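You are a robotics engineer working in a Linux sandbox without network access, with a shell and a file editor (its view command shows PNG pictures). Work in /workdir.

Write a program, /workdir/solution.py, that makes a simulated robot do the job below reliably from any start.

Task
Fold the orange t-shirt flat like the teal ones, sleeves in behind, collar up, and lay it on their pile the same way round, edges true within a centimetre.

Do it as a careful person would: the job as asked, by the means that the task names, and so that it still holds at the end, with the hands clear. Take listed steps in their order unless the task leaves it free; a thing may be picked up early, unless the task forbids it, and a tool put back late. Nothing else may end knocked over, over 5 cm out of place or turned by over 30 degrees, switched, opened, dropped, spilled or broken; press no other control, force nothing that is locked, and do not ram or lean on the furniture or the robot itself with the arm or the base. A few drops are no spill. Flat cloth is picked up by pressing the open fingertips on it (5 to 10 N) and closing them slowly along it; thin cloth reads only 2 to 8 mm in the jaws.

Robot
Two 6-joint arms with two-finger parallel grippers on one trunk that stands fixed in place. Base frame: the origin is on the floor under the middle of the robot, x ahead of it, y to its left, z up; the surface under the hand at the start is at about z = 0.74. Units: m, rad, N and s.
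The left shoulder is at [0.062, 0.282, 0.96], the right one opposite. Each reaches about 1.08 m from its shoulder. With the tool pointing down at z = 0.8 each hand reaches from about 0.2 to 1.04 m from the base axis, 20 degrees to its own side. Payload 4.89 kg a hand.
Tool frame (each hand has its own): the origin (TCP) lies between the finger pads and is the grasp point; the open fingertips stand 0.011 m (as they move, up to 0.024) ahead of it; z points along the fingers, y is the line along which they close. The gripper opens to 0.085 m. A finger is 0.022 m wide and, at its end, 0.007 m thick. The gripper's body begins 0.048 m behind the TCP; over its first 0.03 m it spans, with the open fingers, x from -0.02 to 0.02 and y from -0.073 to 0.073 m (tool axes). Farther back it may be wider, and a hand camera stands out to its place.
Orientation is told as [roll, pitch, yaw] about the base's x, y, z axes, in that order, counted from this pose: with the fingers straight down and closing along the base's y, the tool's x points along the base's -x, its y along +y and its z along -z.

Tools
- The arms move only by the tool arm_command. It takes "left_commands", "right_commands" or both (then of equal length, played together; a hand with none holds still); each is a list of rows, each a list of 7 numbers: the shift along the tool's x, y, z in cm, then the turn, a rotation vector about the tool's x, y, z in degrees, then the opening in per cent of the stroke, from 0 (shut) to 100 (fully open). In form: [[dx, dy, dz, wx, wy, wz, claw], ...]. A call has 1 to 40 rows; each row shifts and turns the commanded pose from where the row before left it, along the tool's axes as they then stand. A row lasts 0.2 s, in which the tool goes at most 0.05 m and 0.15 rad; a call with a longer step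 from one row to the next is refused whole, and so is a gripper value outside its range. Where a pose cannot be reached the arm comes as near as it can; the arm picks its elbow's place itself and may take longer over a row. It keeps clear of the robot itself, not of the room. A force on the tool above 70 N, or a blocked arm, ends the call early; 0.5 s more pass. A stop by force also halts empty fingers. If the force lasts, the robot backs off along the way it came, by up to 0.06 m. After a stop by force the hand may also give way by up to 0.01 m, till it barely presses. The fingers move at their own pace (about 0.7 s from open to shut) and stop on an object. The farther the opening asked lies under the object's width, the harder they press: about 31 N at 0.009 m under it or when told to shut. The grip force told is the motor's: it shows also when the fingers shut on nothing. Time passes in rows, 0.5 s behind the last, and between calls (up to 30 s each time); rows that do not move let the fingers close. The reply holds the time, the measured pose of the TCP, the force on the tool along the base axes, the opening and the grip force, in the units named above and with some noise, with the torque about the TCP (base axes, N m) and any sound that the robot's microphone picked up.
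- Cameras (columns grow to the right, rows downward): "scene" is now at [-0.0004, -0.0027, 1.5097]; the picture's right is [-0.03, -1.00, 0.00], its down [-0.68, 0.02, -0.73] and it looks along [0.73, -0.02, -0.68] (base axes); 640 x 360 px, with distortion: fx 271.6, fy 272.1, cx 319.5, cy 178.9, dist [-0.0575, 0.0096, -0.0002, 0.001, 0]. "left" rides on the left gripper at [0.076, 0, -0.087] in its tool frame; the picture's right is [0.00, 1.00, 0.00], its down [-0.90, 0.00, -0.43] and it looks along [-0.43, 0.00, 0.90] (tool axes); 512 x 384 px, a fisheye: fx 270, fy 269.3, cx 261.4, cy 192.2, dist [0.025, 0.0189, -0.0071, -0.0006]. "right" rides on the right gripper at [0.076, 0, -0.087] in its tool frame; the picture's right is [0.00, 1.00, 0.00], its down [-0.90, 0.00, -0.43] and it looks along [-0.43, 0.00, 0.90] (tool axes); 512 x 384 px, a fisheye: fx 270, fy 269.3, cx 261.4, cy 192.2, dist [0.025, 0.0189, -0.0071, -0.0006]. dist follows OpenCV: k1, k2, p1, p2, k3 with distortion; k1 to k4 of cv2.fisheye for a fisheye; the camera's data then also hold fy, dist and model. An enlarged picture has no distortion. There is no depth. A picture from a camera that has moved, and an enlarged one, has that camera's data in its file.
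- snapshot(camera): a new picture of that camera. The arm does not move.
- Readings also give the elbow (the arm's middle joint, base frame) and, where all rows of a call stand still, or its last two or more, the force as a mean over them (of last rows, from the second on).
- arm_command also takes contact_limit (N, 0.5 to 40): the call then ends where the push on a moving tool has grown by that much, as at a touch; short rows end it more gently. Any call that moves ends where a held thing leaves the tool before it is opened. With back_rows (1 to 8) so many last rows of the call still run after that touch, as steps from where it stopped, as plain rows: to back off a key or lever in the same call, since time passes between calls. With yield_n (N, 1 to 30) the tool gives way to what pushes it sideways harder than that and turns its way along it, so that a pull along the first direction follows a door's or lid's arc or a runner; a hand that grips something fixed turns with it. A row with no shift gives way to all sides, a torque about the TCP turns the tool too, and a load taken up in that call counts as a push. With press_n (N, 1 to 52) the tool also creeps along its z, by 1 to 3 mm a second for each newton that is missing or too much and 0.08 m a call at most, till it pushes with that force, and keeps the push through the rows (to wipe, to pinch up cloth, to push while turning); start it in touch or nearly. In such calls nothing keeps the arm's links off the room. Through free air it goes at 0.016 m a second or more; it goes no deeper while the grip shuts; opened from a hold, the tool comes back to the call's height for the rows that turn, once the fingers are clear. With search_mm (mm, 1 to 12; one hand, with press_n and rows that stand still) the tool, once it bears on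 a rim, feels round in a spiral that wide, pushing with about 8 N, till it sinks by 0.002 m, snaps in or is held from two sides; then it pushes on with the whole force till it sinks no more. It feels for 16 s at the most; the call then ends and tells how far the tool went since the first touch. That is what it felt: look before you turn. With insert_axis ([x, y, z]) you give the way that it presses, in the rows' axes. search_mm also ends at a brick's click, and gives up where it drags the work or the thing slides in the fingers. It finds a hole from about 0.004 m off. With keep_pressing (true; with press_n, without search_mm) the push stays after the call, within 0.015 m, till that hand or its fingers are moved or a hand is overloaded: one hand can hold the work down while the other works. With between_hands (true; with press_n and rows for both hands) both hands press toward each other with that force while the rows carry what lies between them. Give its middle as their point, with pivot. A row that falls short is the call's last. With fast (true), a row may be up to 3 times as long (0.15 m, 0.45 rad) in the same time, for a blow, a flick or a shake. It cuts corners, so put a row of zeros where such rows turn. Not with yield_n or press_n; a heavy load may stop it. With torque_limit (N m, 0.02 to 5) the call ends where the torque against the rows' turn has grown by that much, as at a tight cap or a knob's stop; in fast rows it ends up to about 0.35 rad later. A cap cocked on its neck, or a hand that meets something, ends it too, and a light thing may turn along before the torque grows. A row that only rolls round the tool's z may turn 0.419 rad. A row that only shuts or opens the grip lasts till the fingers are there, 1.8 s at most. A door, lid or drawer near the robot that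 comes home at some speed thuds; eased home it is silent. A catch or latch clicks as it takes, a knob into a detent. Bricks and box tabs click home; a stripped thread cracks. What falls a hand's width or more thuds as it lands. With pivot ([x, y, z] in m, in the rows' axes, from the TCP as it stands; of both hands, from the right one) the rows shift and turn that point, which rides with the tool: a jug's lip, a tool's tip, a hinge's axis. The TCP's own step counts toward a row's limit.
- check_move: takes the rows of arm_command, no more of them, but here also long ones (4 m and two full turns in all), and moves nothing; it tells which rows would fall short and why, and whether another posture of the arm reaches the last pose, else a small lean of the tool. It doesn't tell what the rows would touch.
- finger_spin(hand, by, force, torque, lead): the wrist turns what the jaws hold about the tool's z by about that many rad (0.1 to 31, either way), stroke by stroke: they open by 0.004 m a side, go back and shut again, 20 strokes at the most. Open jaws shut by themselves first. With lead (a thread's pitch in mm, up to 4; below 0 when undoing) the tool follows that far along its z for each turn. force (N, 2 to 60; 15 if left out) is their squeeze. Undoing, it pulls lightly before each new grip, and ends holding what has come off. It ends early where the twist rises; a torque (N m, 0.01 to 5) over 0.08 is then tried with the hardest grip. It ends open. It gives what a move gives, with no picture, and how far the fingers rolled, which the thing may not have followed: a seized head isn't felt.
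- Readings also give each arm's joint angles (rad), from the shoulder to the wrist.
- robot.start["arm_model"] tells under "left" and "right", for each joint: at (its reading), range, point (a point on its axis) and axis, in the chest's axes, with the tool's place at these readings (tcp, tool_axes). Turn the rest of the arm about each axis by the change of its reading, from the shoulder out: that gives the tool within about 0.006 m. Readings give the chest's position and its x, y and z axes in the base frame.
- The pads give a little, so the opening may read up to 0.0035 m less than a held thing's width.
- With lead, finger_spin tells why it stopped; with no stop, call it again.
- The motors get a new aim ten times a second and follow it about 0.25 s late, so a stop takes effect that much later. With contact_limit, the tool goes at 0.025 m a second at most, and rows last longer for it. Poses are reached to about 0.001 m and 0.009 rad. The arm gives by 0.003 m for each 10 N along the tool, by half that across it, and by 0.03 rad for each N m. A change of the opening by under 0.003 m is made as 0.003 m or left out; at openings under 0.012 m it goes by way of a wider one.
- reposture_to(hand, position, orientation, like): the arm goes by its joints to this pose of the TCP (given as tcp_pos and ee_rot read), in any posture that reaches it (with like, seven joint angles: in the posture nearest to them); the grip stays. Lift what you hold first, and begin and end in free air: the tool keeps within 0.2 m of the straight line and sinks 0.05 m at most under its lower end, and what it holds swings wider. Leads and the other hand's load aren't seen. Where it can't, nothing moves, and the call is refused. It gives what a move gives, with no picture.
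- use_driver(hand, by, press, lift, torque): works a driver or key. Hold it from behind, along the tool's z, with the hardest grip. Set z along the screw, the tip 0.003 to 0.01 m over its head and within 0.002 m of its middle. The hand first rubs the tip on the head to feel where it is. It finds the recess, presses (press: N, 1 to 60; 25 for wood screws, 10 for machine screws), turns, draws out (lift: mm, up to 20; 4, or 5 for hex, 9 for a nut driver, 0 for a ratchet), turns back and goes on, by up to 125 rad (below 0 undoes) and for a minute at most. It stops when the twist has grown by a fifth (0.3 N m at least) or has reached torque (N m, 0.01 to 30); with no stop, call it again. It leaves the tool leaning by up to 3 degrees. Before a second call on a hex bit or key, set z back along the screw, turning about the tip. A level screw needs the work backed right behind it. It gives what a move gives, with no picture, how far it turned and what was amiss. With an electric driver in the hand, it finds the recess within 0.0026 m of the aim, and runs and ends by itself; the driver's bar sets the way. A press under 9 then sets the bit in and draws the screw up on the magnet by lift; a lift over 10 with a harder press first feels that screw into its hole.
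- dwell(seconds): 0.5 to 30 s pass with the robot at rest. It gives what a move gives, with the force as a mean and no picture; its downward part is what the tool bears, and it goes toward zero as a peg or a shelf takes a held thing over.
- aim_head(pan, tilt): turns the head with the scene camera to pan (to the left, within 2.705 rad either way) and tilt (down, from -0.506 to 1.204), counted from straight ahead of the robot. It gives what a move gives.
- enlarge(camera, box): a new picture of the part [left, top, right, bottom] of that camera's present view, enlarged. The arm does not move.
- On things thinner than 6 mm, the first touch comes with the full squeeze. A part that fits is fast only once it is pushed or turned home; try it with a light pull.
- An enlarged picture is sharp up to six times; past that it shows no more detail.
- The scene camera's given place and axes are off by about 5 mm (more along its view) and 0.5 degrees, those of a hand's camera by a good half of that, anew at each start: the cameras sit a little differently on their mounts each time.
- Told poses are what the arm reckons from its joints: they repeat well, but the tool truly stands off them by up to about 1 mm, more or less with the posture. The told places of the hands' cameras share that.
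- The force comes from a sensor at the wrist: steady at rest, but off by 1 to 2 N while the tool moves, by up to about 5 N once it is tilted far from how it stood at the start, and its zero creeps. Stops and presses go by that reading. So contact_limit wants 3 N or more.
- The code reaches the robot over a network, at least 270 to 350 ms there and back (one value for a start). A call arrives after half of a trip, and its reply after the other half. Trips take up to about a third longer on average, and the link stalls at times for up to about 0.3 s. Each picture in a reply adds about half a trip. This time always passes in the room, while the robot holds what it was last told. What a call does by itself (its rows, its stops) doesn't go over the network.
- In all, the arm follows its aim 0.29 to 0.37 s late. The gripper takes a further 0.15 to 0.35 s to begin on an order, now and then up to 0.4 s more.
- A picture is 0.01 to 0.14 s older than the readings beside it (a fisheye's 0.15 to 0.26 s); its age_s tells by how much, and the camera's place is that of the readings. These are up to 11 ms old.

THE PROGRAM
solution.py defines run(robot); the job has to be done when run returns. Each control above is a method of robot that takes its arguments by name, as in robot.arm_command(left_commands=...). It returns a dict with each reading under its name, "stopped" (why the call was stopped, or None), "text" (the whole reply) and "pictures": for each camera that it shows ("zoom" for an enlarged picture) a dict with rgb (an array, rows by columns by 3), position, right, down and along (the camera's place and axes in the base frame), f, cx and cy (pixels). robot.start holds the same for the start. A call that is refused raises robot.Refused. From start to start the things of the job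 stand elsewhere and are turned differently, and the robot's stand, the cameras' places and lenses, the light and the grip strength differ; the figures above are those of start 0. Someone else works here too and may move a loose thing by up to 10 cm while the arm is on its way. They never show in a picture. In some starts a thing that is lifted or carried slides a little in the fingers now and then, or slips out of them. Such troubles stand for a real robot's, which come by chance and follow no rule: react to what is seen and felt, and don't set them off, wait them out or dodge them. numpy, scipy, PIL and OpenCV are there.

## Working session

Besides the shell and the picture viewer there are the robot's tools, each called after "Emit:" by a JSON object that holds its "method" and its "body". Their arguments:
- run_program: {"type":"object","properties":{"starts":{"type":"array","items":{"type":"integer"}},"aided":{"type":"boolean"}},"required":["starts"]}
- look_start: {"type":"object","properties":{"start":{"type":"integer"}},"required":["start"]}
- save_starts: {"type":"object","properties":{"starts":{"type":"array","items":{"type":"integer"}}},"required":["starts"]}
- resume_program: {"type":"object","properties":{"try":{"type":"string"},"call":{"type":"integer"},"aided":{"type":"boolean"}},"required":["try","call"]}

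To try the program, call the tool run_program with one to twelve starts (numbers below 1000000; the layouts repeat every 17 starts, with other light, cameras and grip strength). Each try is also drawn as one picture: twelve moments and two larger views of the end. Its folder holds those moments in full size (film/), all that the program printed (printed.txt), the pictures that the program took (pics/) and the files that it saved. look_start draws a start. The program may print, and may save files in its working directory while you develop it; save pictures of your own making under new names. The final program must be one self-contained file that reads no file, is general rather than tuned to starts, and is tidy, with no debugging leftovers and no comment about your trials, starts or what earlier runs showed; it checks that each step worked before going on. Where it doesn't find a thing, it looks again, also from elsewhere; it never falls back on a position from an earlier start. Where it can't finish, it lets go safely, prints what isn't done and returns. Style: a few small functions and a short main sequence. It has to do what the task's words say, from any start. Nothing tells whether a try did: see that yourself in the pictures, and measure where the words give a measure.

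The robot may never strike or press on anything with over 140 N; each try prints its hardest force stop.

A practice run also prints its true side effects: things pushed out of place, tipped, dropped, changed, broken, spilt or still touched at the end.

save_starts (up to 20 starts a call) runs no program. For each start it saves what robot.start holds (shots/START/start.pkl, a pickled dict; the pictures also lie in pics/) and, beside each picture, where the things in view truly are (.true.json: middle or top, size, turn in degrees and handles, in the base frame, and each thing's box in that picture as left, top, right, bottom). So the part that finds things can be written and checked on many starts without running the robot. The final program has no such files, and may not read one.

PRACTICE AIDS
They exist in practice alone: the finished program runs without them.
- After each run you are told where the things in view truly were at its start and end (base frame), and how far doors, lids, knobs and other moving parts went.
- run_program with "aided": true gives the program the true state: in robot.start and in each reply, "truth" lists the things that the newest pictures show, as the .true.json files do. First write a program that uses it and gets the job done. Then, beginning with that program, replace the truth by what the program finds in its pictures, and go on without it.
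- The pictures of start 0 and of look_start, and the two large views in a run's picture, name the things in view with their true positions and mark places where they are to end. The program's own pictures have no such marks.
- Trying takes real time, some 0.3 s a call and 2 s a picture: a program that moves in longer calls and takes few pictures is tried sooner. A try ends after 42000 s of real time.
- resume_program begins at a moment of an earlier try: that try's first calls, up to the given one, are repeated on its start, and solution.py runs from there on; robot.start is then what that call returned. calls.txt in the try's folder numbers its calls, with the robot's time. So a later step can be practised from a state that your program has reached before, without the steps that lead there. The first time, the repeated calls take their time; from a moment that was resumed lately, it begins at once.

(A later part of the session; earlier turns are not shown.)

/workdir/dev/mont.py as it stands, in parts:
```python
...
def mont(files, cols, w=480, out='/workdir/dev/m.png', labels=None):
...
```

View /workdir/dev/m.png

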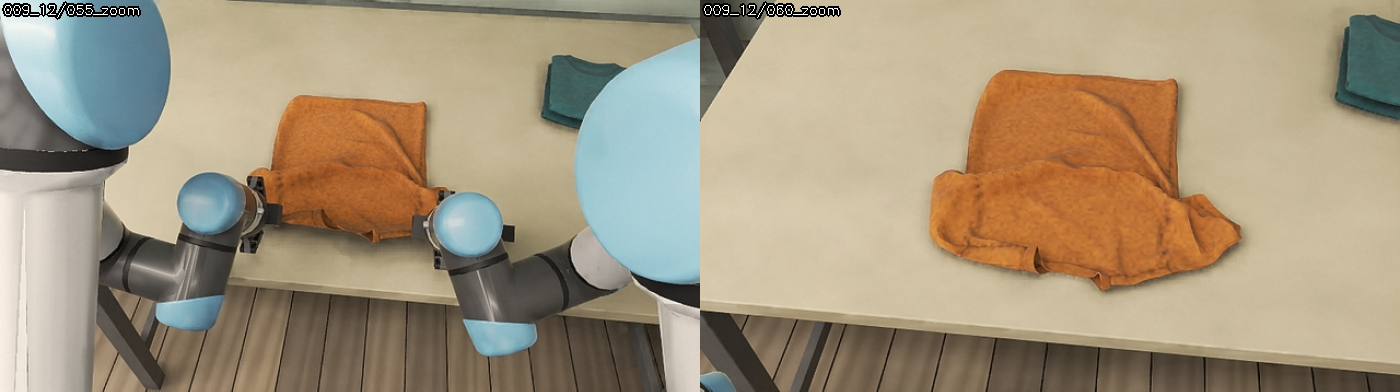

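```bash
cd /workdir; ls; ls runs; cat dev/lib0.py
```

```text
dev
pics
runs
shots
solution.py
start0
002_start0
003_start0
003_start1
003_start10
003_start3
004_start0
004_start1
004_start10
004_start11
004_start12
004_start15
004_start2
004_start3
004_start5
004_start6
004_start7
004_start8
005_start12
006_start12
007_start12
008_start12
009_start12
import time, pickle
import numpy as np, cv2
from scipy.spatial.transform import Rotation as Rot
import builtins, os
LOG = open('log.txt', 'a')
def print(*a, **k): builtins.print(*a, file=LOG, flush=True)
START = int(os.getcwd().split('start')[-1].split('_')[0]) if 'start' in os.getcwd() else -1
R0 = np.diag([-1., 1., -1.])
HANDS = ("left", "right")
def rot(roll=0, pitch=0, yaw=0):
    return Rot.from_euler("xyz", [roll, pitch, yaw]).as_matrix() @ R0
class Bot:
    def __init__(s, robot):
        s.r = robot; s.last = robot.start if 'left_tcp_pos' in robot.start else robot.dwell(seconds=0.5); s.t0 = time.time(); s.n = 0
        s.claw = {h: (100 if s.last[h + "_gripper_width"] > 0.075 else 0 if s.last[h + "_gripper_width"] < 0.012 else s.last[h + "_gripper_width"] / 0.085 * 100) for h in HANDS}
        s.log = []
    def pos(s, h): return np.array(s.last[h + "_tcp_pos"])
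    def rot(s, h): return rot(*s.last[h + "_ee_rot"])
    def note(s, r, what):
        if "left_tcp_pos" in r: s.last = r
        s.n += 1
        print(f"[{s.n}] {what} wall {time.time()-s.t0:.1f} t={r.get('t')} stop={str(r.get('stopped'))[:50]} {[k+':'+str(v) for k,v in r.items() if 'reach' in k] or ''}", *[f"{h[0]}:{r[h+'_tcp_pos']} {r[h+'_ee_rot']} F{r[h+'_ft_force']} w{r[h+'_gripper_width']}" for h in HANDS if h+'_tcp_pos' in r], flush=True)
        s.log.append((what, r)); pickle.dump(s.log, open("log.pkl", "wb"))
        return r
    def go(s, left=None, right=None, speed=0.2, **kw):
        """left/right: list of (pos, R or None, claw or None)"""
        ways = {h: w for h, w in (("left", left), ("right", right)) if w}
        n = len(next(iter(ways.values())))
        cur = {h: (s.pos(h), s.rot(h), s.claw[h]) for h in ways}
        rows = {h: [] for h in ways}
        for i in range(n):
            tgt = {}; k = 1
            for h in ways:
                p, R, c = ways[h][i]
                p = cur[h][0] if p is None else np.array(p, float); R = cur[h][1] if R is None else R; c = cur[h][2] if c is None else c
                tgt[h] = (p, R, c)
                k = max(k, np.linalg.norm(p - cur[h][0]) / (speed * 0.2), Rot.from_matrix(cur[h][1].T @ R).magnitude() / 0.14)
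            k = int(np.ceil(k - 1e-6))
            for h in ways:
                p, R, c = cur[h]; dp = (tgt[h][0] - p) / k; w = Rot.from_matrix(R.T @ tgt[h][1]).as_rotvec() / k
                for j in range(k):
                    rows[h].append([*(R.T @ dp * 100), *np.degrees(w), c + (tgt[h][2] - c) * (j + 1) / k]); R = R @ Rot.from_rotvec(w).as_matrix()
                cur[h] = tgt[h]
        N = len(next(iter(rows.values())))
        for a in range(0, N, 40):
            r = s.note(s.r.arm_command(**{h + "_commands": [[float(x) for x in row] for row in rows[h][a:a + 40]] for h in ways}, **kw), f"go{N}")
            if r["stopped"]: break
        for h in ways: s.claw[h] = cur[h][2]
        return r
    def snap(s, cam): return s.note(s.r.snapshot(camera=cam), "snap " + cam)
    def zoom(s, cam, box): return s.note(s.r.enlarge(camera=cam, box=[int(b) for b in box]), "zoom " + cam)

def project(pic, P):
    d = np.asarray(P, float) - np.asarray(pic["position"])
    z = np.maximum(d @ np.asarray(pic["along"]), 1e-3)
    x, y = d @ np.asarray(pic["right"]) / z, d @ np.asarray(pic["down"]) / z
    k = pic.get("dist"); r2 = x * x + y * y
    if k is not None and pic["model"] == "fisheye":
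        r = np.sqrt(r2) + 1e-9; t = np.arctan(r)
        s = t * (1 + k[0] * t**2 + k[1] * t**4 + k[2] * t**6 + k[3] * t**8) / r
        x, y = x * s, y * s
    elif k is not None:
        s = 1 + k[0] * r2 + k[1] * r2**2 + k[4] * r2**3
        x, y = x * s + 2 * k[2] * x * y + k[3] * (r2 + 2 * x * x), y * s + k[2] * (r2 + 2 * y * y) + 2 * k[3] * x * y
    return np.stack([pic["f"] * x + pic["cx"], pic.get("fy", pic["f"]) * y + pic["cy"]], -1)
RES = 0.002; X1, Y1 = 1.2, 0.9
GX, GY = np.meshgrid(np.arange(X1, 0.35, -RES), np.arange(Y1, -0.75, -RES), indexing="ij")
def ortho(pic, z=0.745):
    uv = project(pic, np.stack([GX, GY, np.full_like(GX, z)], -1)).astype(np.float32)
    return cv2.remap(np.ascontiguousarray(pic["rgb"]), uv[..., 0], uv[..., 1], cv2.INTER_LINEAR)
def orange(rgb):
    f = cv2.GaussianBlur(rgb, (0, 0), 1).astype(np.float32) + 1
    m = ((f[..., 0] > 1.38 * f[..., 1]) & (f[..., 0] > 2.2 * f[..., 2]) & (f[..., 0] > 40)).astype(np.uint8)
    m = cv2.morphologyEx(m, cv2.MORPH_CLOSE, np.ones((5, 5), np.uint8))
    n, lab, st, _ = cv2.connectedComponentsWithStats(m)
    return lab == 1 + np.argmax(st[1:, 4]) if n > 1 else m > 0
def pts(mask): return np.stack([GX[mask], GY[mask]], -1)
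def unit(v): return np.asarray(v, float) / np.linalg.norm(v)
def stretch(h, p, R):
    s = 1 if h == "left" else -1
    W = np.asarray(p) - 0.242 * R[:, 2] - [0.06, 0.42 * s, 0.96]
    D = np.hypot(W[0], W[1]); a = np.arctan2(W[1], W[0]) + s * np.arcsin(0.134 / D)
    u, n = np.array([np.cos(a), np.sin(a), 0]), np.array([-np.sin(a), np.cos(a), 0])
    w1 = W - 0.1 * unit(np.cross(R[:, 2], n))
    return np.hypot(w1 @ u, w1[2]) / 0.817
def tool(yaw, tilt=0.):
    return rot(0, -tilt, yaw)
def reach_tool(h, p, yaw):
    for t in np.arange(0, 0.7, 0.05):
        for R in (tool(yaw, t), tool(yaw, -t)):
            if stretch(h, p, R) < 0.985: return R
    raise ValueError(f"out of reach {h} {p} {yaw}")
def wrap(a, c=0., period=np.pi): return (a - c + period / 2) % period - period / 2 + c
def tr(r):
    for t in r.get("truth") or []:
        if "orange" in t["name"]: print("   TRUTH", t["own_corners"], "neck", t["neck"], "open", t["lies_open"], "top", t["top_z"]); return t
def scene(b, zoom=True):
    r = b.snap("scene"); tr(r)
    return r["pictures"]["scene"]
def pinch(b, grips, opening=45, press=7, n=6, z0=0.80):
    """grips: {hand: (xy, yaw)}"""
    Rs = {h: reach_tool(h, [*p, z0 + 0.03], yaw) for h, (p, yaw) in grips.items()}
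    tip = lambda h, z: np.array([*grips[h][0], z]) - 0.02 * Rs[h][:, 2]
    b.go(**{h: [(tip(h, z0 + 0.03), Rs[h], opening), (tip(h, 0.752), Rs[h], opening)] for h in grips})
    b.go(**{h: [(tip(h, 0.725), Rs[h], opening)] for h in grips}, contact_limit=4, speed=0.03)
    r = b.note(b.r.arm_command(**{h + "_commands": [[0, 0, 0, 0, 0, 0, opening]] * 2 + [[0, 0, 0, 0, 0, 0, opening * (1 - (i + 1) / n)] for i in range(n)] for h in grips}, press_n=press), "close")
    print([l for l in r["text"].split("\n") if not l.startswith(("left_", "right_", "chest", "head", "left joints", "right joints"))][:6])
    for h in grips: b.claw[h] = 0
PARK = {"left": ([0.45, 0.6, 1.0], rot(), 100), "right": ([0.45, -0.55, 1.0], rot(), 100)}

def scene_zoom(b, box=(150, 70, 500, 300)):
    r = b.zoom("scene", box); tr(r)
    pic = r["pictures"]["zoom"]; o = ortho(pic)
    cv2.imwrite(f"o{b.n:03d}.png", o[:, :, ::-1])
    return o
def tip_grip(P, d, r=0.04):
    tip = P[np.argmax(P @ unit(d))]
    g = P[np.linalg.norm(P - tip, axis=1) < r].mean(0); a = g - tip
    print("tip", tip, g)
    return g, np.arctan2(a[1], a[0])
def lean(h, p, yaw=None):
    s = 1 if h == "left" else -1
    az = np.arctan2(p[1] - 0.42 * s, p[0] - 0.06)
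    yaw = az if yaw is None else yaw
    for t in np.arange(0, 1.5, 0.05):
        R = Rot.from_rotvec(t * np.array([np.sin(az), -np.cos(az), 0])).as_matrix() @ rot(0, 0, yaw)
        if stretch(h, p, R) < 0.96: return R
    raise ValueError(f"no reach {h} {p}")
def at(h, p, yaw=None, claw=None): return (p, lean(h, p, yaw), claw)
def yaw_of(b, h):
    y = b.rot(h)[:, 1]; return np.arctan2(-y[0], y[1])
def release(b, hands, up=0.06):
    b.go(**{h: [(None, None, 60)] for h in hands})
    b.go(**{h: [(b.pos(h) + [0, 0, up], None, 60)] for h in hands}, speed=0.25)
def keys(b):
    t = [t for t in b.last["truth"] if "orange" in t["name"]][0]
    return [np.array(p[:2]) for p in t["own_corners"] + [t["neck"]]]
def taut(b, more=0.06, lim=3):
    u = unit(b.pos("left") - b.pos("right"))
    b.go(left=[(b.pos("left") + more * u, None, None)], right=[(b.pos("right") - more * u, None, None)], contact_limit=lim, speed=0.05)
    D = np.linalg.norm(b.pos("left") - b.pos("right")); print("D", D)
    return D
def both(b, way, yc, D, yl=-np.pi / 2, yr=np.pi / 2, speed=0.25):
    b.go(left=[at("left", [x, yc + D / 2, z], yl) for x, z in way], right=[at("right", [x, yc - D / 2, z], yr) for x, z in way], speed=speed)
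def park(b): b.go(left=[PARK["left"]], right=[PARK["right"]], speed=0.25)
def arc(b, h, end, height, z_end=0.772, n=6, lean_end=None, speed=0.15):
    p = b.pos(h); yaw = yaw_of(b, h); R = b.rot(h); tip = p + 0.023 * R[:, 2]; way = []
    for i in range(1, n + 1):
        s = i / n; f = (1 - np.cos(np.pi * s)) / 2 * 0.5 + 0.5 * s
        q = np.array([*(tip[:2] + f * (np.array(end) - tip[:2])), tip[2] + f * (z_end - 0.023 - tip[2]) + height * np.sin(np.pi * s)])
        R = lean(h, q + [0, 0, 0.023], yaw) if lean_end is None else Rot.from_rotvec(s * np.array(lean_end)).as_matrix() @ b.rot(h)
        way.append((q - 0.023 * R[:, 2], R, None))
    return b.go(**{h: way}, speed=speed)
def close_look(b, box=(215, 115, 415, 275)):
    return scene_zoom(b, box)
def spin(v, R): return Rot.from_rotvec(np.array(v, float)).as_matrix() @ R
def tipway(tip, R, claw=None): return (np.array(tip, float) - 0.023 * R[:, 2], R, claw)
def tip_of(b, h): return b.pos(h) + 0.023 * b.rot(h)[:, 2]
def leaned(h, tip, R, lim=0.975):
    s = 1 if h == "left" else -1
    az = np.arctan2(tip[1] - 0.42 * s, tip[0] - 0.06)
    for t in np.arange(0, 1.5, 0.02):
        Q = spin(t * np.array([np.sin(az), -np.cos(az), 0]), R)
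        if stretch(h, np.array(tip) - 0.023 * Q[:, 2], Q) < lim: return Q
    raise ValueError(f"no reach {h} {tip}")
def tw(h, tip, R, claw=None): return tipway(tip, leaned(h, tip, R), claw)
SG = {"left": 1, "right": -1}
```

```bash
cd /workdir; for f in e3 e4 e5 e6 e7; do echo "#### $f"; cat dev/$f.py; done
```

```text
#### e3
def shake(b, h):
    rows = [[0, 0, z, 0, 0, 0, 0] for z in (5, 0, -5, 0, 5, 0, -5, 0)]
    b.note(b.r.arm_command(**{h + "_commands": rows}, fast=True), "shake")
def trail(b, top, y0, end):
    p = b.pos("left"); yaw = yaw_of(b, "left")
    b.go(left=[at("left", p + [0, 0, 0.1], yaw), at("left", [0.6, y0, top], yaw)], speed=0.25)
    if START % 2: shake(b, "left")
    tr(b.zoom("scene", [220, 0, 480, 260]))
    b.go(left=[at("left", [0.6, y0 + 0.03, top - 0.08], yaw), at("left", end, yaw)], speed=0.25)
def run(robot):
    builtins.print(os.getcwd())
    b = Bot(robot)
    b.go(left=[PARK["left"]], right=[PARK["right"]], speed=0.25)
    b.note(robot.aim_head(pan=0.1, tilt=0.85), "head")
    P = pts(orange(scene_zoom(b)))
    g, a = tip_grip(P, [-0.2, 1])
    pinch(b, {"left": (g, wrap(a, -0.3))}, n=3)
    trail(b, 1.27, 0.0, [0.6, 0.45, 0.82])
    P = pts(orange(scene_zoom(b)))
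    g, a = tip_grip(P, [0, -1])
    release(b, ["left"])
    pinch(b, {"left": (g, wrap(a, -0.3))}, n=3)
    trail(b, 1.4, -0.08, [0.6, 0.5, 0.9])
    P = pts(orange(scene_zoom(b)))
    g, a = tip_grip(P, [0, -1])
    pinch(b, {"right": (g, wrap(a, 0.3))}, n=3)
    yl, yr = yaw_of(b, "left"), yaw_of(b, "right")
    D = np.linalg.norm(b.pos("left") - b.pos("right")); print("D", D)
    b.go(left=[at("left", [0.62, 0.15 + D / 2 - 0.02, 1.2], yl)], right=[at("right", [0.62, 0.15 - D / 2 + 0.02, 1.2], yr)], speed=0.25)
    b.go(left=[(b.pos("left") + [0, 0.06, 0], None, None)], right=[(b.pos("right") - [0, 0.06, 0], None, None)], contact_limit=4, speed=0.05)
    D = np.linalg.norm(b.pos("left") - b.pos("right")); print("D", D)
    if START % 2:
        rows = [[0, 0, z, 0, 0, 0, 0] for z in (5, 0, -5, 0, 5, 0, -5, 0)]
        b.note(b.r.arm_command(left_commands=rows, right_commands=rows, fast=True), "shake")
    tr(b.zoom("scene", [150, 0, 450, 260]))
    way = [(0.82, 1.15), (0.5, 0.8)]
    b.go(left=[at("left", [x, 0.15 + D / 2 - 0.005, z], yl) for x, z in way], right=[at("right", [x, 0.15 - D / 2 + 0.005, z], yr) for x, z in way], speed=0.25)
    scene_zoom(b)
    release(b, ["left", "right"])
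    b.go(left=[PARK["left"]], right=[PARK["right"]], speed=0.25)
    scene_zoom(b)
#### e4
def run(robot):
    b = Bot(robot)
    P = pts(orange(scene_zoom(b)))
    H0, H1, S0, S1, N = keys(b)
    if START == 12:
        release(b, ["left"])
        g, a = tip_grip(P, [1, 0.5])
        pinch(b, {"left": (g, wrap(a, -1.2))}, n=3)
        D = 0.42
    else:
        release(b, ["left", "right"])
        H0, H1, S0, S1, N = keys(b)
        gs = {}
        for h, S in (("left", S1), ("right", S0)):
            e = unit(N - S); n = np.array([-e[1], e[0]]); n *= np.sign(n @ (P.mean(0) - S))
            q = S + 0.5 * (N - S); band = P[np.abs((P - q) @ e) < 0.005]; q = band[np.argmin(band @ n)]
            gs[h] = (q + 0.012 * n, wrap(np.arctan2(e[1], e[0]) + np.pi / 2 - np.pi / 2, -1.2 if h == "left" else 1.2))
        print(gs)
        pinch(b, gs, n=3)
        D = 0.22
    b.go(**{h: [(b.pos(h) + [0, 0, 0.08], None, None)] for h in HANDS})
    both(b, [(0.7, 1.25)], 0.08, D)
    D = taut(b) - 0.01
    tr(b.zoom("scene", [150, 0, 450, 260]))
    both(b, [(0.94, 1.2), (0.94, 1.17), (0.75, 0.97), (0.6, 0.81), (0.52, 0.775)], 0.08, D)
    scene_zoom(b)
    release(b, HANDS); park(b)
    scene_zoom(b)
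#### e5
def run(robot):
    b = Bot(robot)
    P = pts(orange(scene_zoom(b)))
    H0, H1, S0, S1, N = keys(b)
    if robot.start.get("t", 200) < 100:
        release(b, ["left", "right"])
        H0, H1, S0, S1, N = keys(b)
        gs = {}
        for h, S in (("left", S1), ("right", S0)):
            e = unit(N - S); n = np.array([-e[1], e[0]]); n *= np.sign(n @ (P.mean(0) - S))
            q = S + 0.42 * (N - S); band = P[np.abs((P - q) @ e) < 0.005]; q = band[np.argmin(band @ n)]
            gs[h] = (q + 0.012 * n, wrap(np.arctan2(e[1], e[0]), -1.2 if h == "left" else 1.2))
        print(gs)
        pinch(b, gs, n=3)
        b.go(**{h: [(b.pos(h) + [0, 0, 0.08], None, None)] for h in HANDS})
        both(b, [(0.7, 1.22)], 0.08, 0.24)
        D = taut(b) - 0.01
        tr(b.zoom("scene", [150, 0, 450, 260]))
        both(b, [(0.94, 1.2), (0.94, 1.15), (0.75, 0.97), (0.6, 0.81), (0.52, 0.775)], 0.08, D)
    else:
        u = unit(H0 - H1); v = np.array([u[1], -u[0]]); yaw = np.arctan2(v[1], v[0])
        pinch(b, {"left": (H0 - 0.015 * u - 0.018 * v, yaw), "right": (H1 + 0.015 * u - 0.018 * v, yaw)}, n=3)
        both(b, [(0.75, 0.9), (0.58, 1.22)], 0.08, 0.25, 0, 0)
        D = taut(b) - 0.01
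        tr(b.zoom("scene", [150, 0, 450, 260]))
        both(b, [(0.48, 1.22), (0.5, 1.17), (0.7, 0.97), (0.86, 0.81), (0.92, 0.78)], 0.08, D, 0, 0)
    scene_zoom(b)
    release(b, HANDS); park(b)
    scene_zoom(b)
#### e6
def run(robot):
    b = Bot(robot)
    H0, H1, S0, S1, N = keys(b)
    u = unit(H0 - H1); v = np.array([u[1], -u[0]]); yaw = np.arctan2(v[1], v[0])
    pinch(b, {"left": (H0 - 0.015 * u - 0.018 * v, yaw), "right": (H1 + 0.015 * u - 0.018 * v, yaw)}, n=3)
    yc = N[1]
    both(b, [(0.88, 0.78), (0.945, 0.78), (0.945, 0.77)], yc, 0.272, 0, 0, speed=0.12)
    arc(b, "left", [0.955, yc + 0.045], 0.05)
    release(b, ["left"])
    b.go(left=[([0.8, 0.45, 0.95], rot(), 45)], speed=0.25)
    close_look(b)
    arc(b, "right", [0.955, yc - 0.045], 0.05)
    release(b, ["right"])
    b.go(left=[PARK["left"]], right=[([0.6, -0.45, 0.95], rot(), 45)], speed=0.25)
    P = pts(orange(close_look(b)))
    H0, H1, S0, S1, N = keys(b)
    for h, s in (("left", 1), ("right", -1)):
        g, a = tip_grip(P[P[:, 0] < 0.72], [0.1, s], r=0.035)
        pinch(b, {h: (g, 0)}, n=3)
        b.go(**{h: [(b.pos(h) + [0, 0.0, 0.02], None, None)]})
        arc(b, h, [0.62, yc - s * 0.045], 0.11, z_end=0.785, lean_end=[s * 0.5, 0, 0], speed=0.2)
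        release(b, [h])
        b.go(**{h: [PARK[h]]}, speed=0.25)
        P = pts(orange(close_look(b)))
#### e7
def run(robot):
    b = Bot(robot)
    D = 0.31; yc = 0.06
    def way(pts, lean=0.6, claw=None):
        return {h: [tw(h, [x, yc + SG[h] * D / 2, z], spin([0, -lean, 0], rot(0, 0, -SG[h] * np.pi / 2)), claw) for x, z in pts] for h in HANDS}
    b.go(**way([(0.85, 1.16), (1.01, 1.14)]), speed=0.25)
    b.go(**way([(0.98, 1.10), (0.78, 0.94), (0.58, 0.78), (0.555, 0.757)]), speed=0.2)
    scene_zoom(b)
    b.go(**way([(0.555, 0.757)], claw=20))
    b.go(**way([(0.51, 0.757), (0.48, 0.82)], claw=20))
    park(b)
    close_look(b, (205, 95, 425, 265))
```

```bash
cd /workdir; ls runs/009_start12 runs/009_start12/film runs/009_start12/pics runs/006_start12 runs/007_start12 runs/005_start12; cat runs/009_start12/calls.txt | tail -20; cat runs/009_start12/log.txt
```

```text
runs/005_start12:
calls.txt
film
film.png
log.pkl
log.txt
o001.png
o012.png
o016.png
pics
printed.txt
solution.py

runs/006_start12:
calls.txt
film
film.png
log.pkl
log.txt
o001.png
o012.png
o016.png
pics
printed.txt
solution.py

runs/007_start12:
calls.txt
film
film.png
log.pkl
log.txt
o001.png
o009.png
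o013.png
pics
printed.txt
solution.py

runs/009_start12:
calls.txt
film
film.png
log.pkl
log.txt
o003.png
o007.png
pics
printed.txt
solution.py

runs/009_start12/film:
00_69s.png
01_75s.png
02_75s.png
03_81s.png
04_89s.png
05_89s.png
06_96s.png
07_96s.png
08_105s.png
09_112s.png
10_112s.png
11_113s.png

runs/009_start12/pics:
055_zoom.json
055_zoom.png
060_zoom.json
060_zoom.png
23 65.2 s arm_command
24 68.5 s arm_command
25 68.8 s enlarge
26 72.9 s arm_command
27 73.2 s enlarge
28 75.2 s arm_command
29 76.5 s arm_command
30 79.4 s arm_command
31 81.0 s arm_command
32 88.9 s arm_command
33 90.2 s arm_command
34 93.0 s arm_command
35 95.9 s arm_command
36 99.5 s arm_command
37 104.8 s arm_command
38 105.1 s enlarge
39 107.1 s arm_command
40 108.8 s arm_command
41 112.2 s arm_command
42 112.4 s enlarge
[1] go9 wall 42.8 t=99.5 stop=None  l:[0.9952, 0.2161, 1.1587] [0.658, -0.007, -1.571] F[0.2, 0.1, -0.1] w0.0029 r:[0.9931, -0.0968, 1.1557] [-0.808, -0.065, 1.576] F[-0.3, 3.3, -1.3] w0.0023
[2] go17 wall 102.6 t=104.8 stop=None  l:[0.5424, 0.2128, 0.7762] [0.599, -0.003, -1.571] F[0.0, 0.1, 0.3] w0.0029 r:[0.5415, -0.0948, 0.7774] [-0.6, 0.002, 1.574] F[0.5, 2.1, -0.7] w0.0023
[3] zoom scene wall 107.4 t=None stop=None 
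   TRUTH [[0.863, 0.179, 0.742], [0.901, -0.073, 0.748], [0.601, -0.158, 0.75], [0.616, 0.229, 0.741]] neck [0.534, 0.067, 0.771] open 0.83 top 0.789
[4] go1 wall 130.5 t=107.1 stop=None  l:[0.5422, 0.2147, 0.7759] [0.599, -0.003, -1.571] F[-0.5, 0.7, 0.3] w0.0169 r:[0.5425, -0.0947, 0.7755] [-0.6, -0.007, 1.565] F[-0.8, 2.1, 0.2] w0.0164
[5] go4 wall 146.9 t=108.8 stop=None  l:[0.4661, 0.215, 0.8387] [0.599, 0.004, -1.571] F[-0.5, 0.4, -0.1] w0.0169 r:[0.4663, -0.0953, 0.8395] [-0.602, 0.0, 1.574] F[-0.5, 2.2, -1.0] w0.0164
[6] go12 wall 152.1 t=112.2 stop=None  l:[0.4489, 0.5996, 1.0003] [-0.002, -0.005, 0.002] F[-0.6, -0.1, -0.4] w0.0853 r:[0.4504, -0.5487, 1.0014] [-0.002, 0.005, 0.0] F[0.1, 1.0, 0.5] w0.0853
[7] zoom scene wall 153.4 t=None stop=None 
   TRUTH [[0.863, 0.179, 0.742], [0.901, -0.074, 0.748], [0.602, -0.155, 0.752], [0.616, 0.229, 0.741]] neck [0.523, 0.067, 0.743] open 0.85 top 0.777
```

View /workdir/start0/pics/000_scene.png

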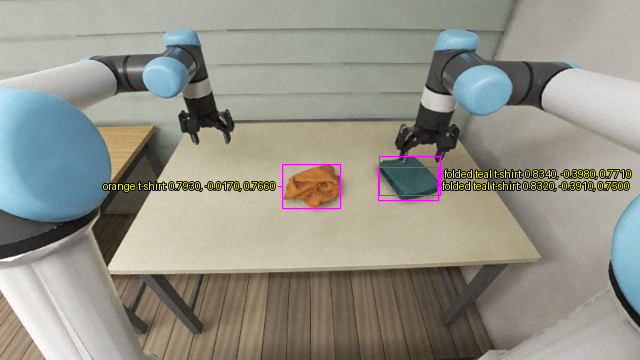

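```bash
cd /workdir; cat dev/mont.py; python3 dev/mont.py 3 620 runs/005_start12/o001.png runs/005_start12/o016.png runs/006_start12/o016.png runs/007_start12/o009.png runs/007_start12/o013.png runs/009_start12/o007.png
```

```text
import sys, cv2, numpy as np, glob
def mont(files, cols, w=480, out='/workdir/dev/m.png', labels=None):
    ims=[]
    for i,f in enumerate(files):
        im=cv2.imread(f) if isinstance(f,str) else f
        s=w/im.shape[1]; im=cv2.resize(im,None,fx=s,fy=s,interpolation=cv2.INTER_AREA)[:, :w]
        lab = labels[i] if labels else (f.replace('runs/','').replace('pics/','').replace('start','').replace('.png','') if isinstance(f,str) else '')
        cv2.putText(im,lab,(3,14),0,0.45,(0,0,0),3); cv2.putText(im,lab,(3,14),0,0.45,(255,255,255),1)
        ims.append(im)
    rows=[]
    for r in range(0,len(ims),cols):
        g=ims[r:r+cols]; H=max(i.shape[0] for i in g)
        row=np.zeros((H,w*cols,3),np.uint8)
        for k,i in enumerate(g): row[:i.shape[0],k*w:k*w+i.shape[1]]=i
        rows.append(row)
    cv2.imwrite(out,np.vstack(rows))
if __name__=='__main__':
    mont(sys.argv[3:],int(sys.argv[1]),int(sys.argv[2]))
```

View /workdir/dev/m.png

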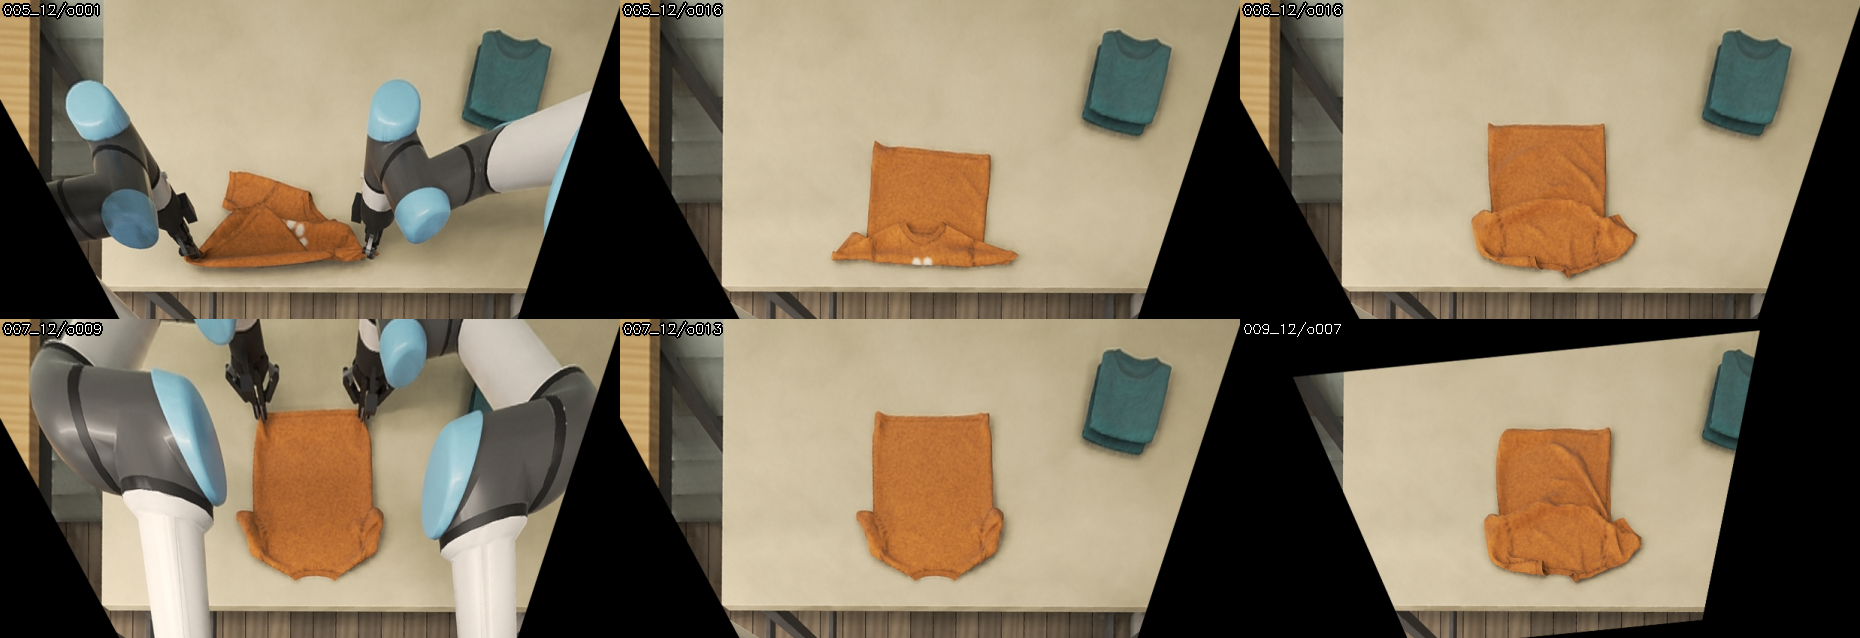

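```bash
cd /workdir; ls runs/006_start12/pics runs/006_start12/film runs/007_start12/pics runs/005_start12/pics; python3 dev/mont.py 3 620 runs/005_start12/pics/*zoom.png runs/006_start12/pics/*zoom.png runs/007_start12/pics/*zoom.png
```

```text
runs/005_start12/pics:
037_zoom.json
037_zoom.png
050_zoom.json
050_zoom.png
053_zoom.json
053_zoom.png
058_zoom.json
058_zoom.png

runs/006_start12/film:
00_69s.png
01_75s.png
02_75s.png
03_81s.png
04_89s.png
05_89s.png
06_96s.png
07_96s.png
08_101s.png
09_108s.png
10_108s.png
11_109s.png

runs/006_start12/pics:
038_zoom.json
038_zoom.png
051_zoom.json
051_zoom.png
054_zoom.json
054_zoom.png
059_zoom.json
059_zoom.png

runs/007_start12/pics:
060_zoom.json
060_zoom.png
068_zoom.json
068_zoom.png
071_zoom.json
071_zoom.png
076_zoom.json
076_zoom.png
```

View /workdir/dev/m.png

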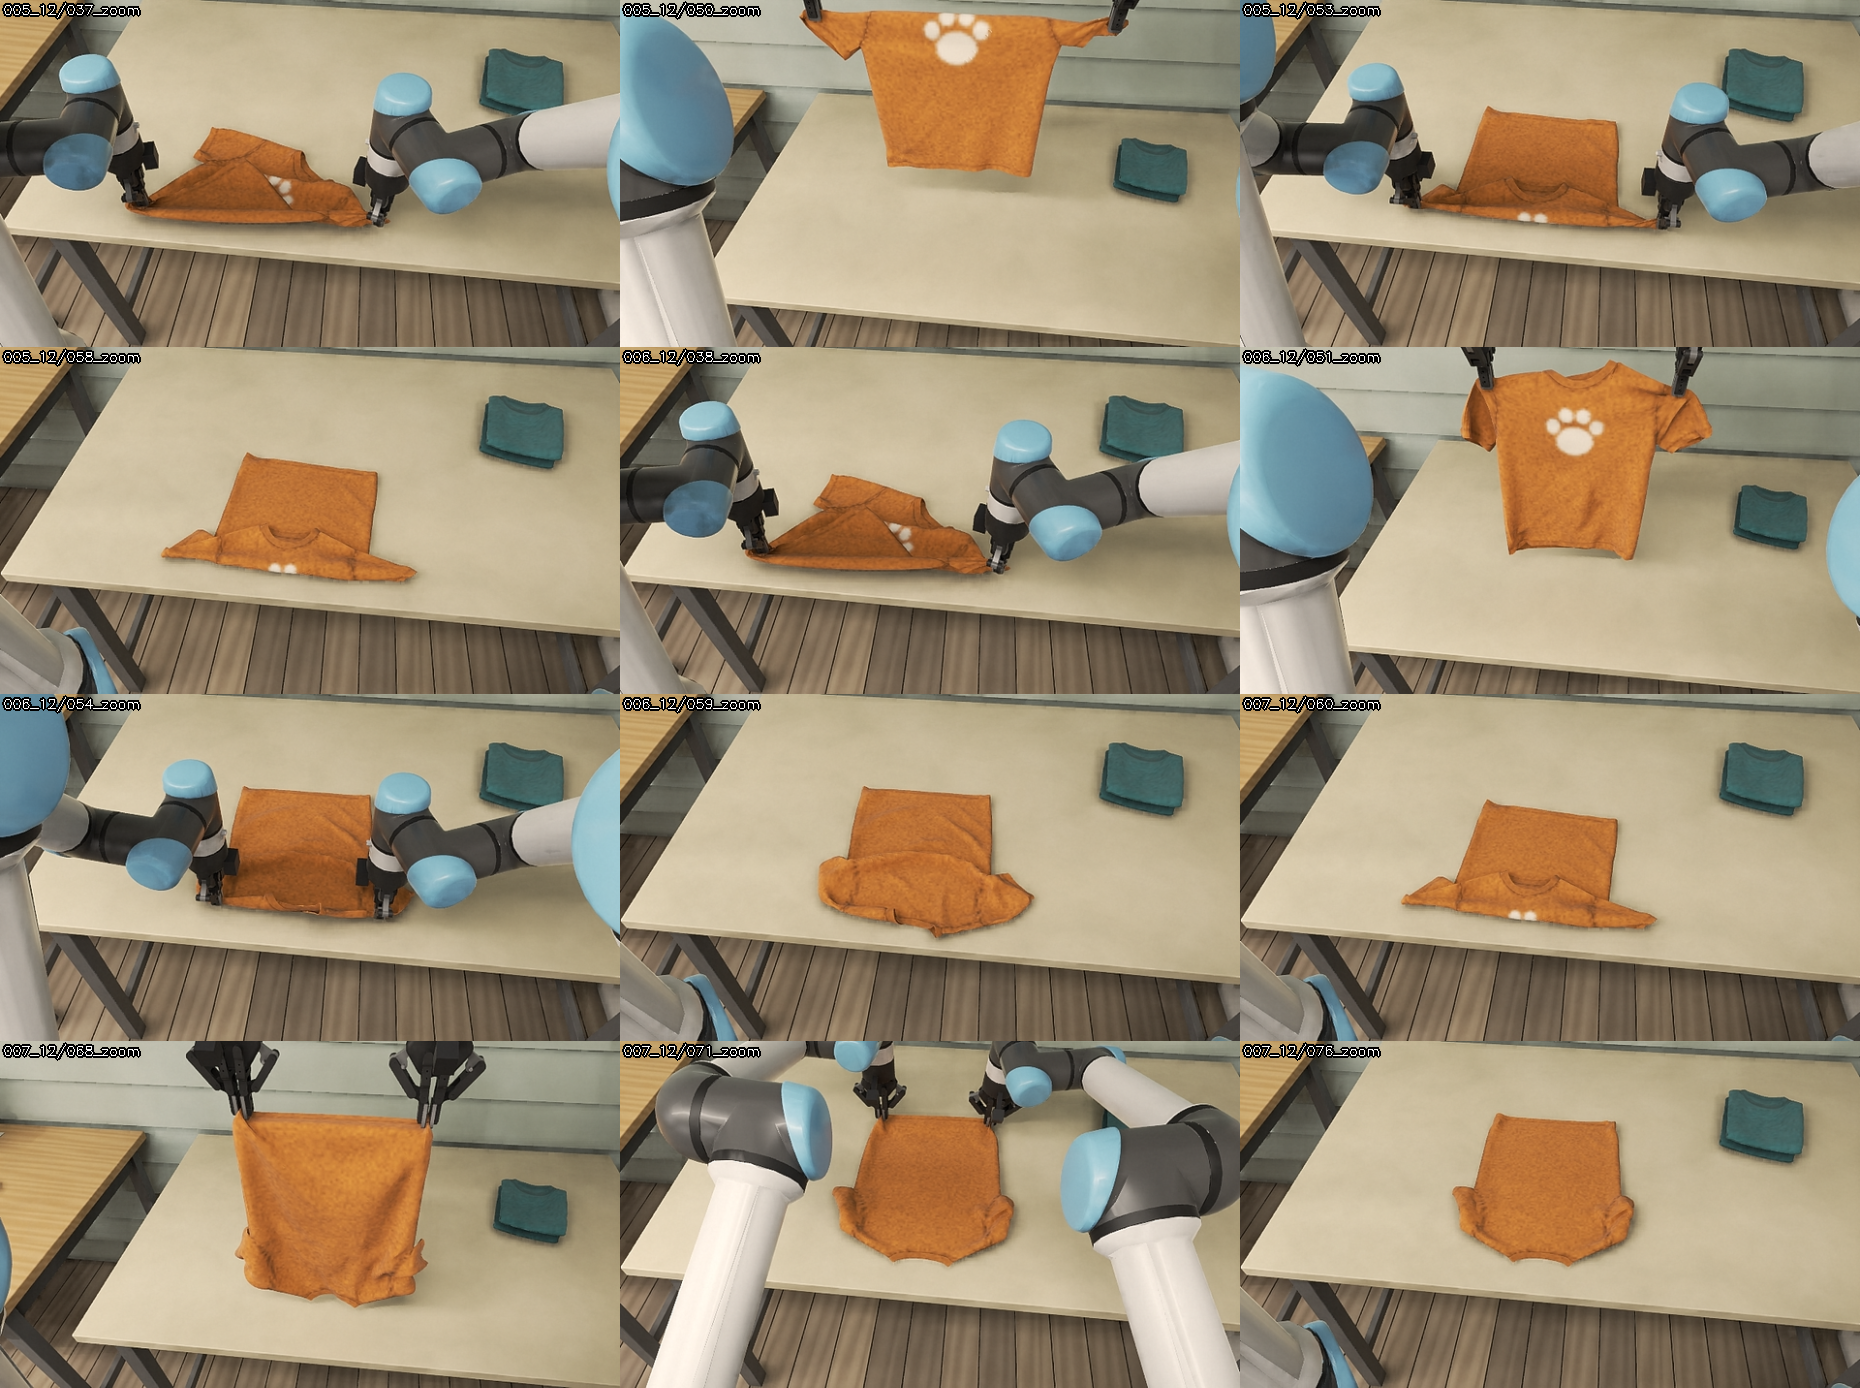

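```bash
cd /workdir; python3 - <<'E'
import cv2, sys
sys.path.insert(0,'dev')
from mont import mont
fs=['runs/006_start12/pics/054_zoom.png','runs/006_start12/pics/059_zoom.png','runs/009_start12/pics/055_zoom.png','runs/009_start12/pics/060_zoom.png']
ims=[cv2.imread(f) for f in fs]
ims=[ims[0][70:270,150:470],ims[1][70:270,150:470],ims[2][70:270,150:470],ims[3]]
mont([cv2.resize(i,(900,int(900*i.shape[0]/i.shape[1])),interpolation=cv2.INTER_CUBIC) for i in ims],2,900,labels=fs)
E
```

```text
(no output)
```

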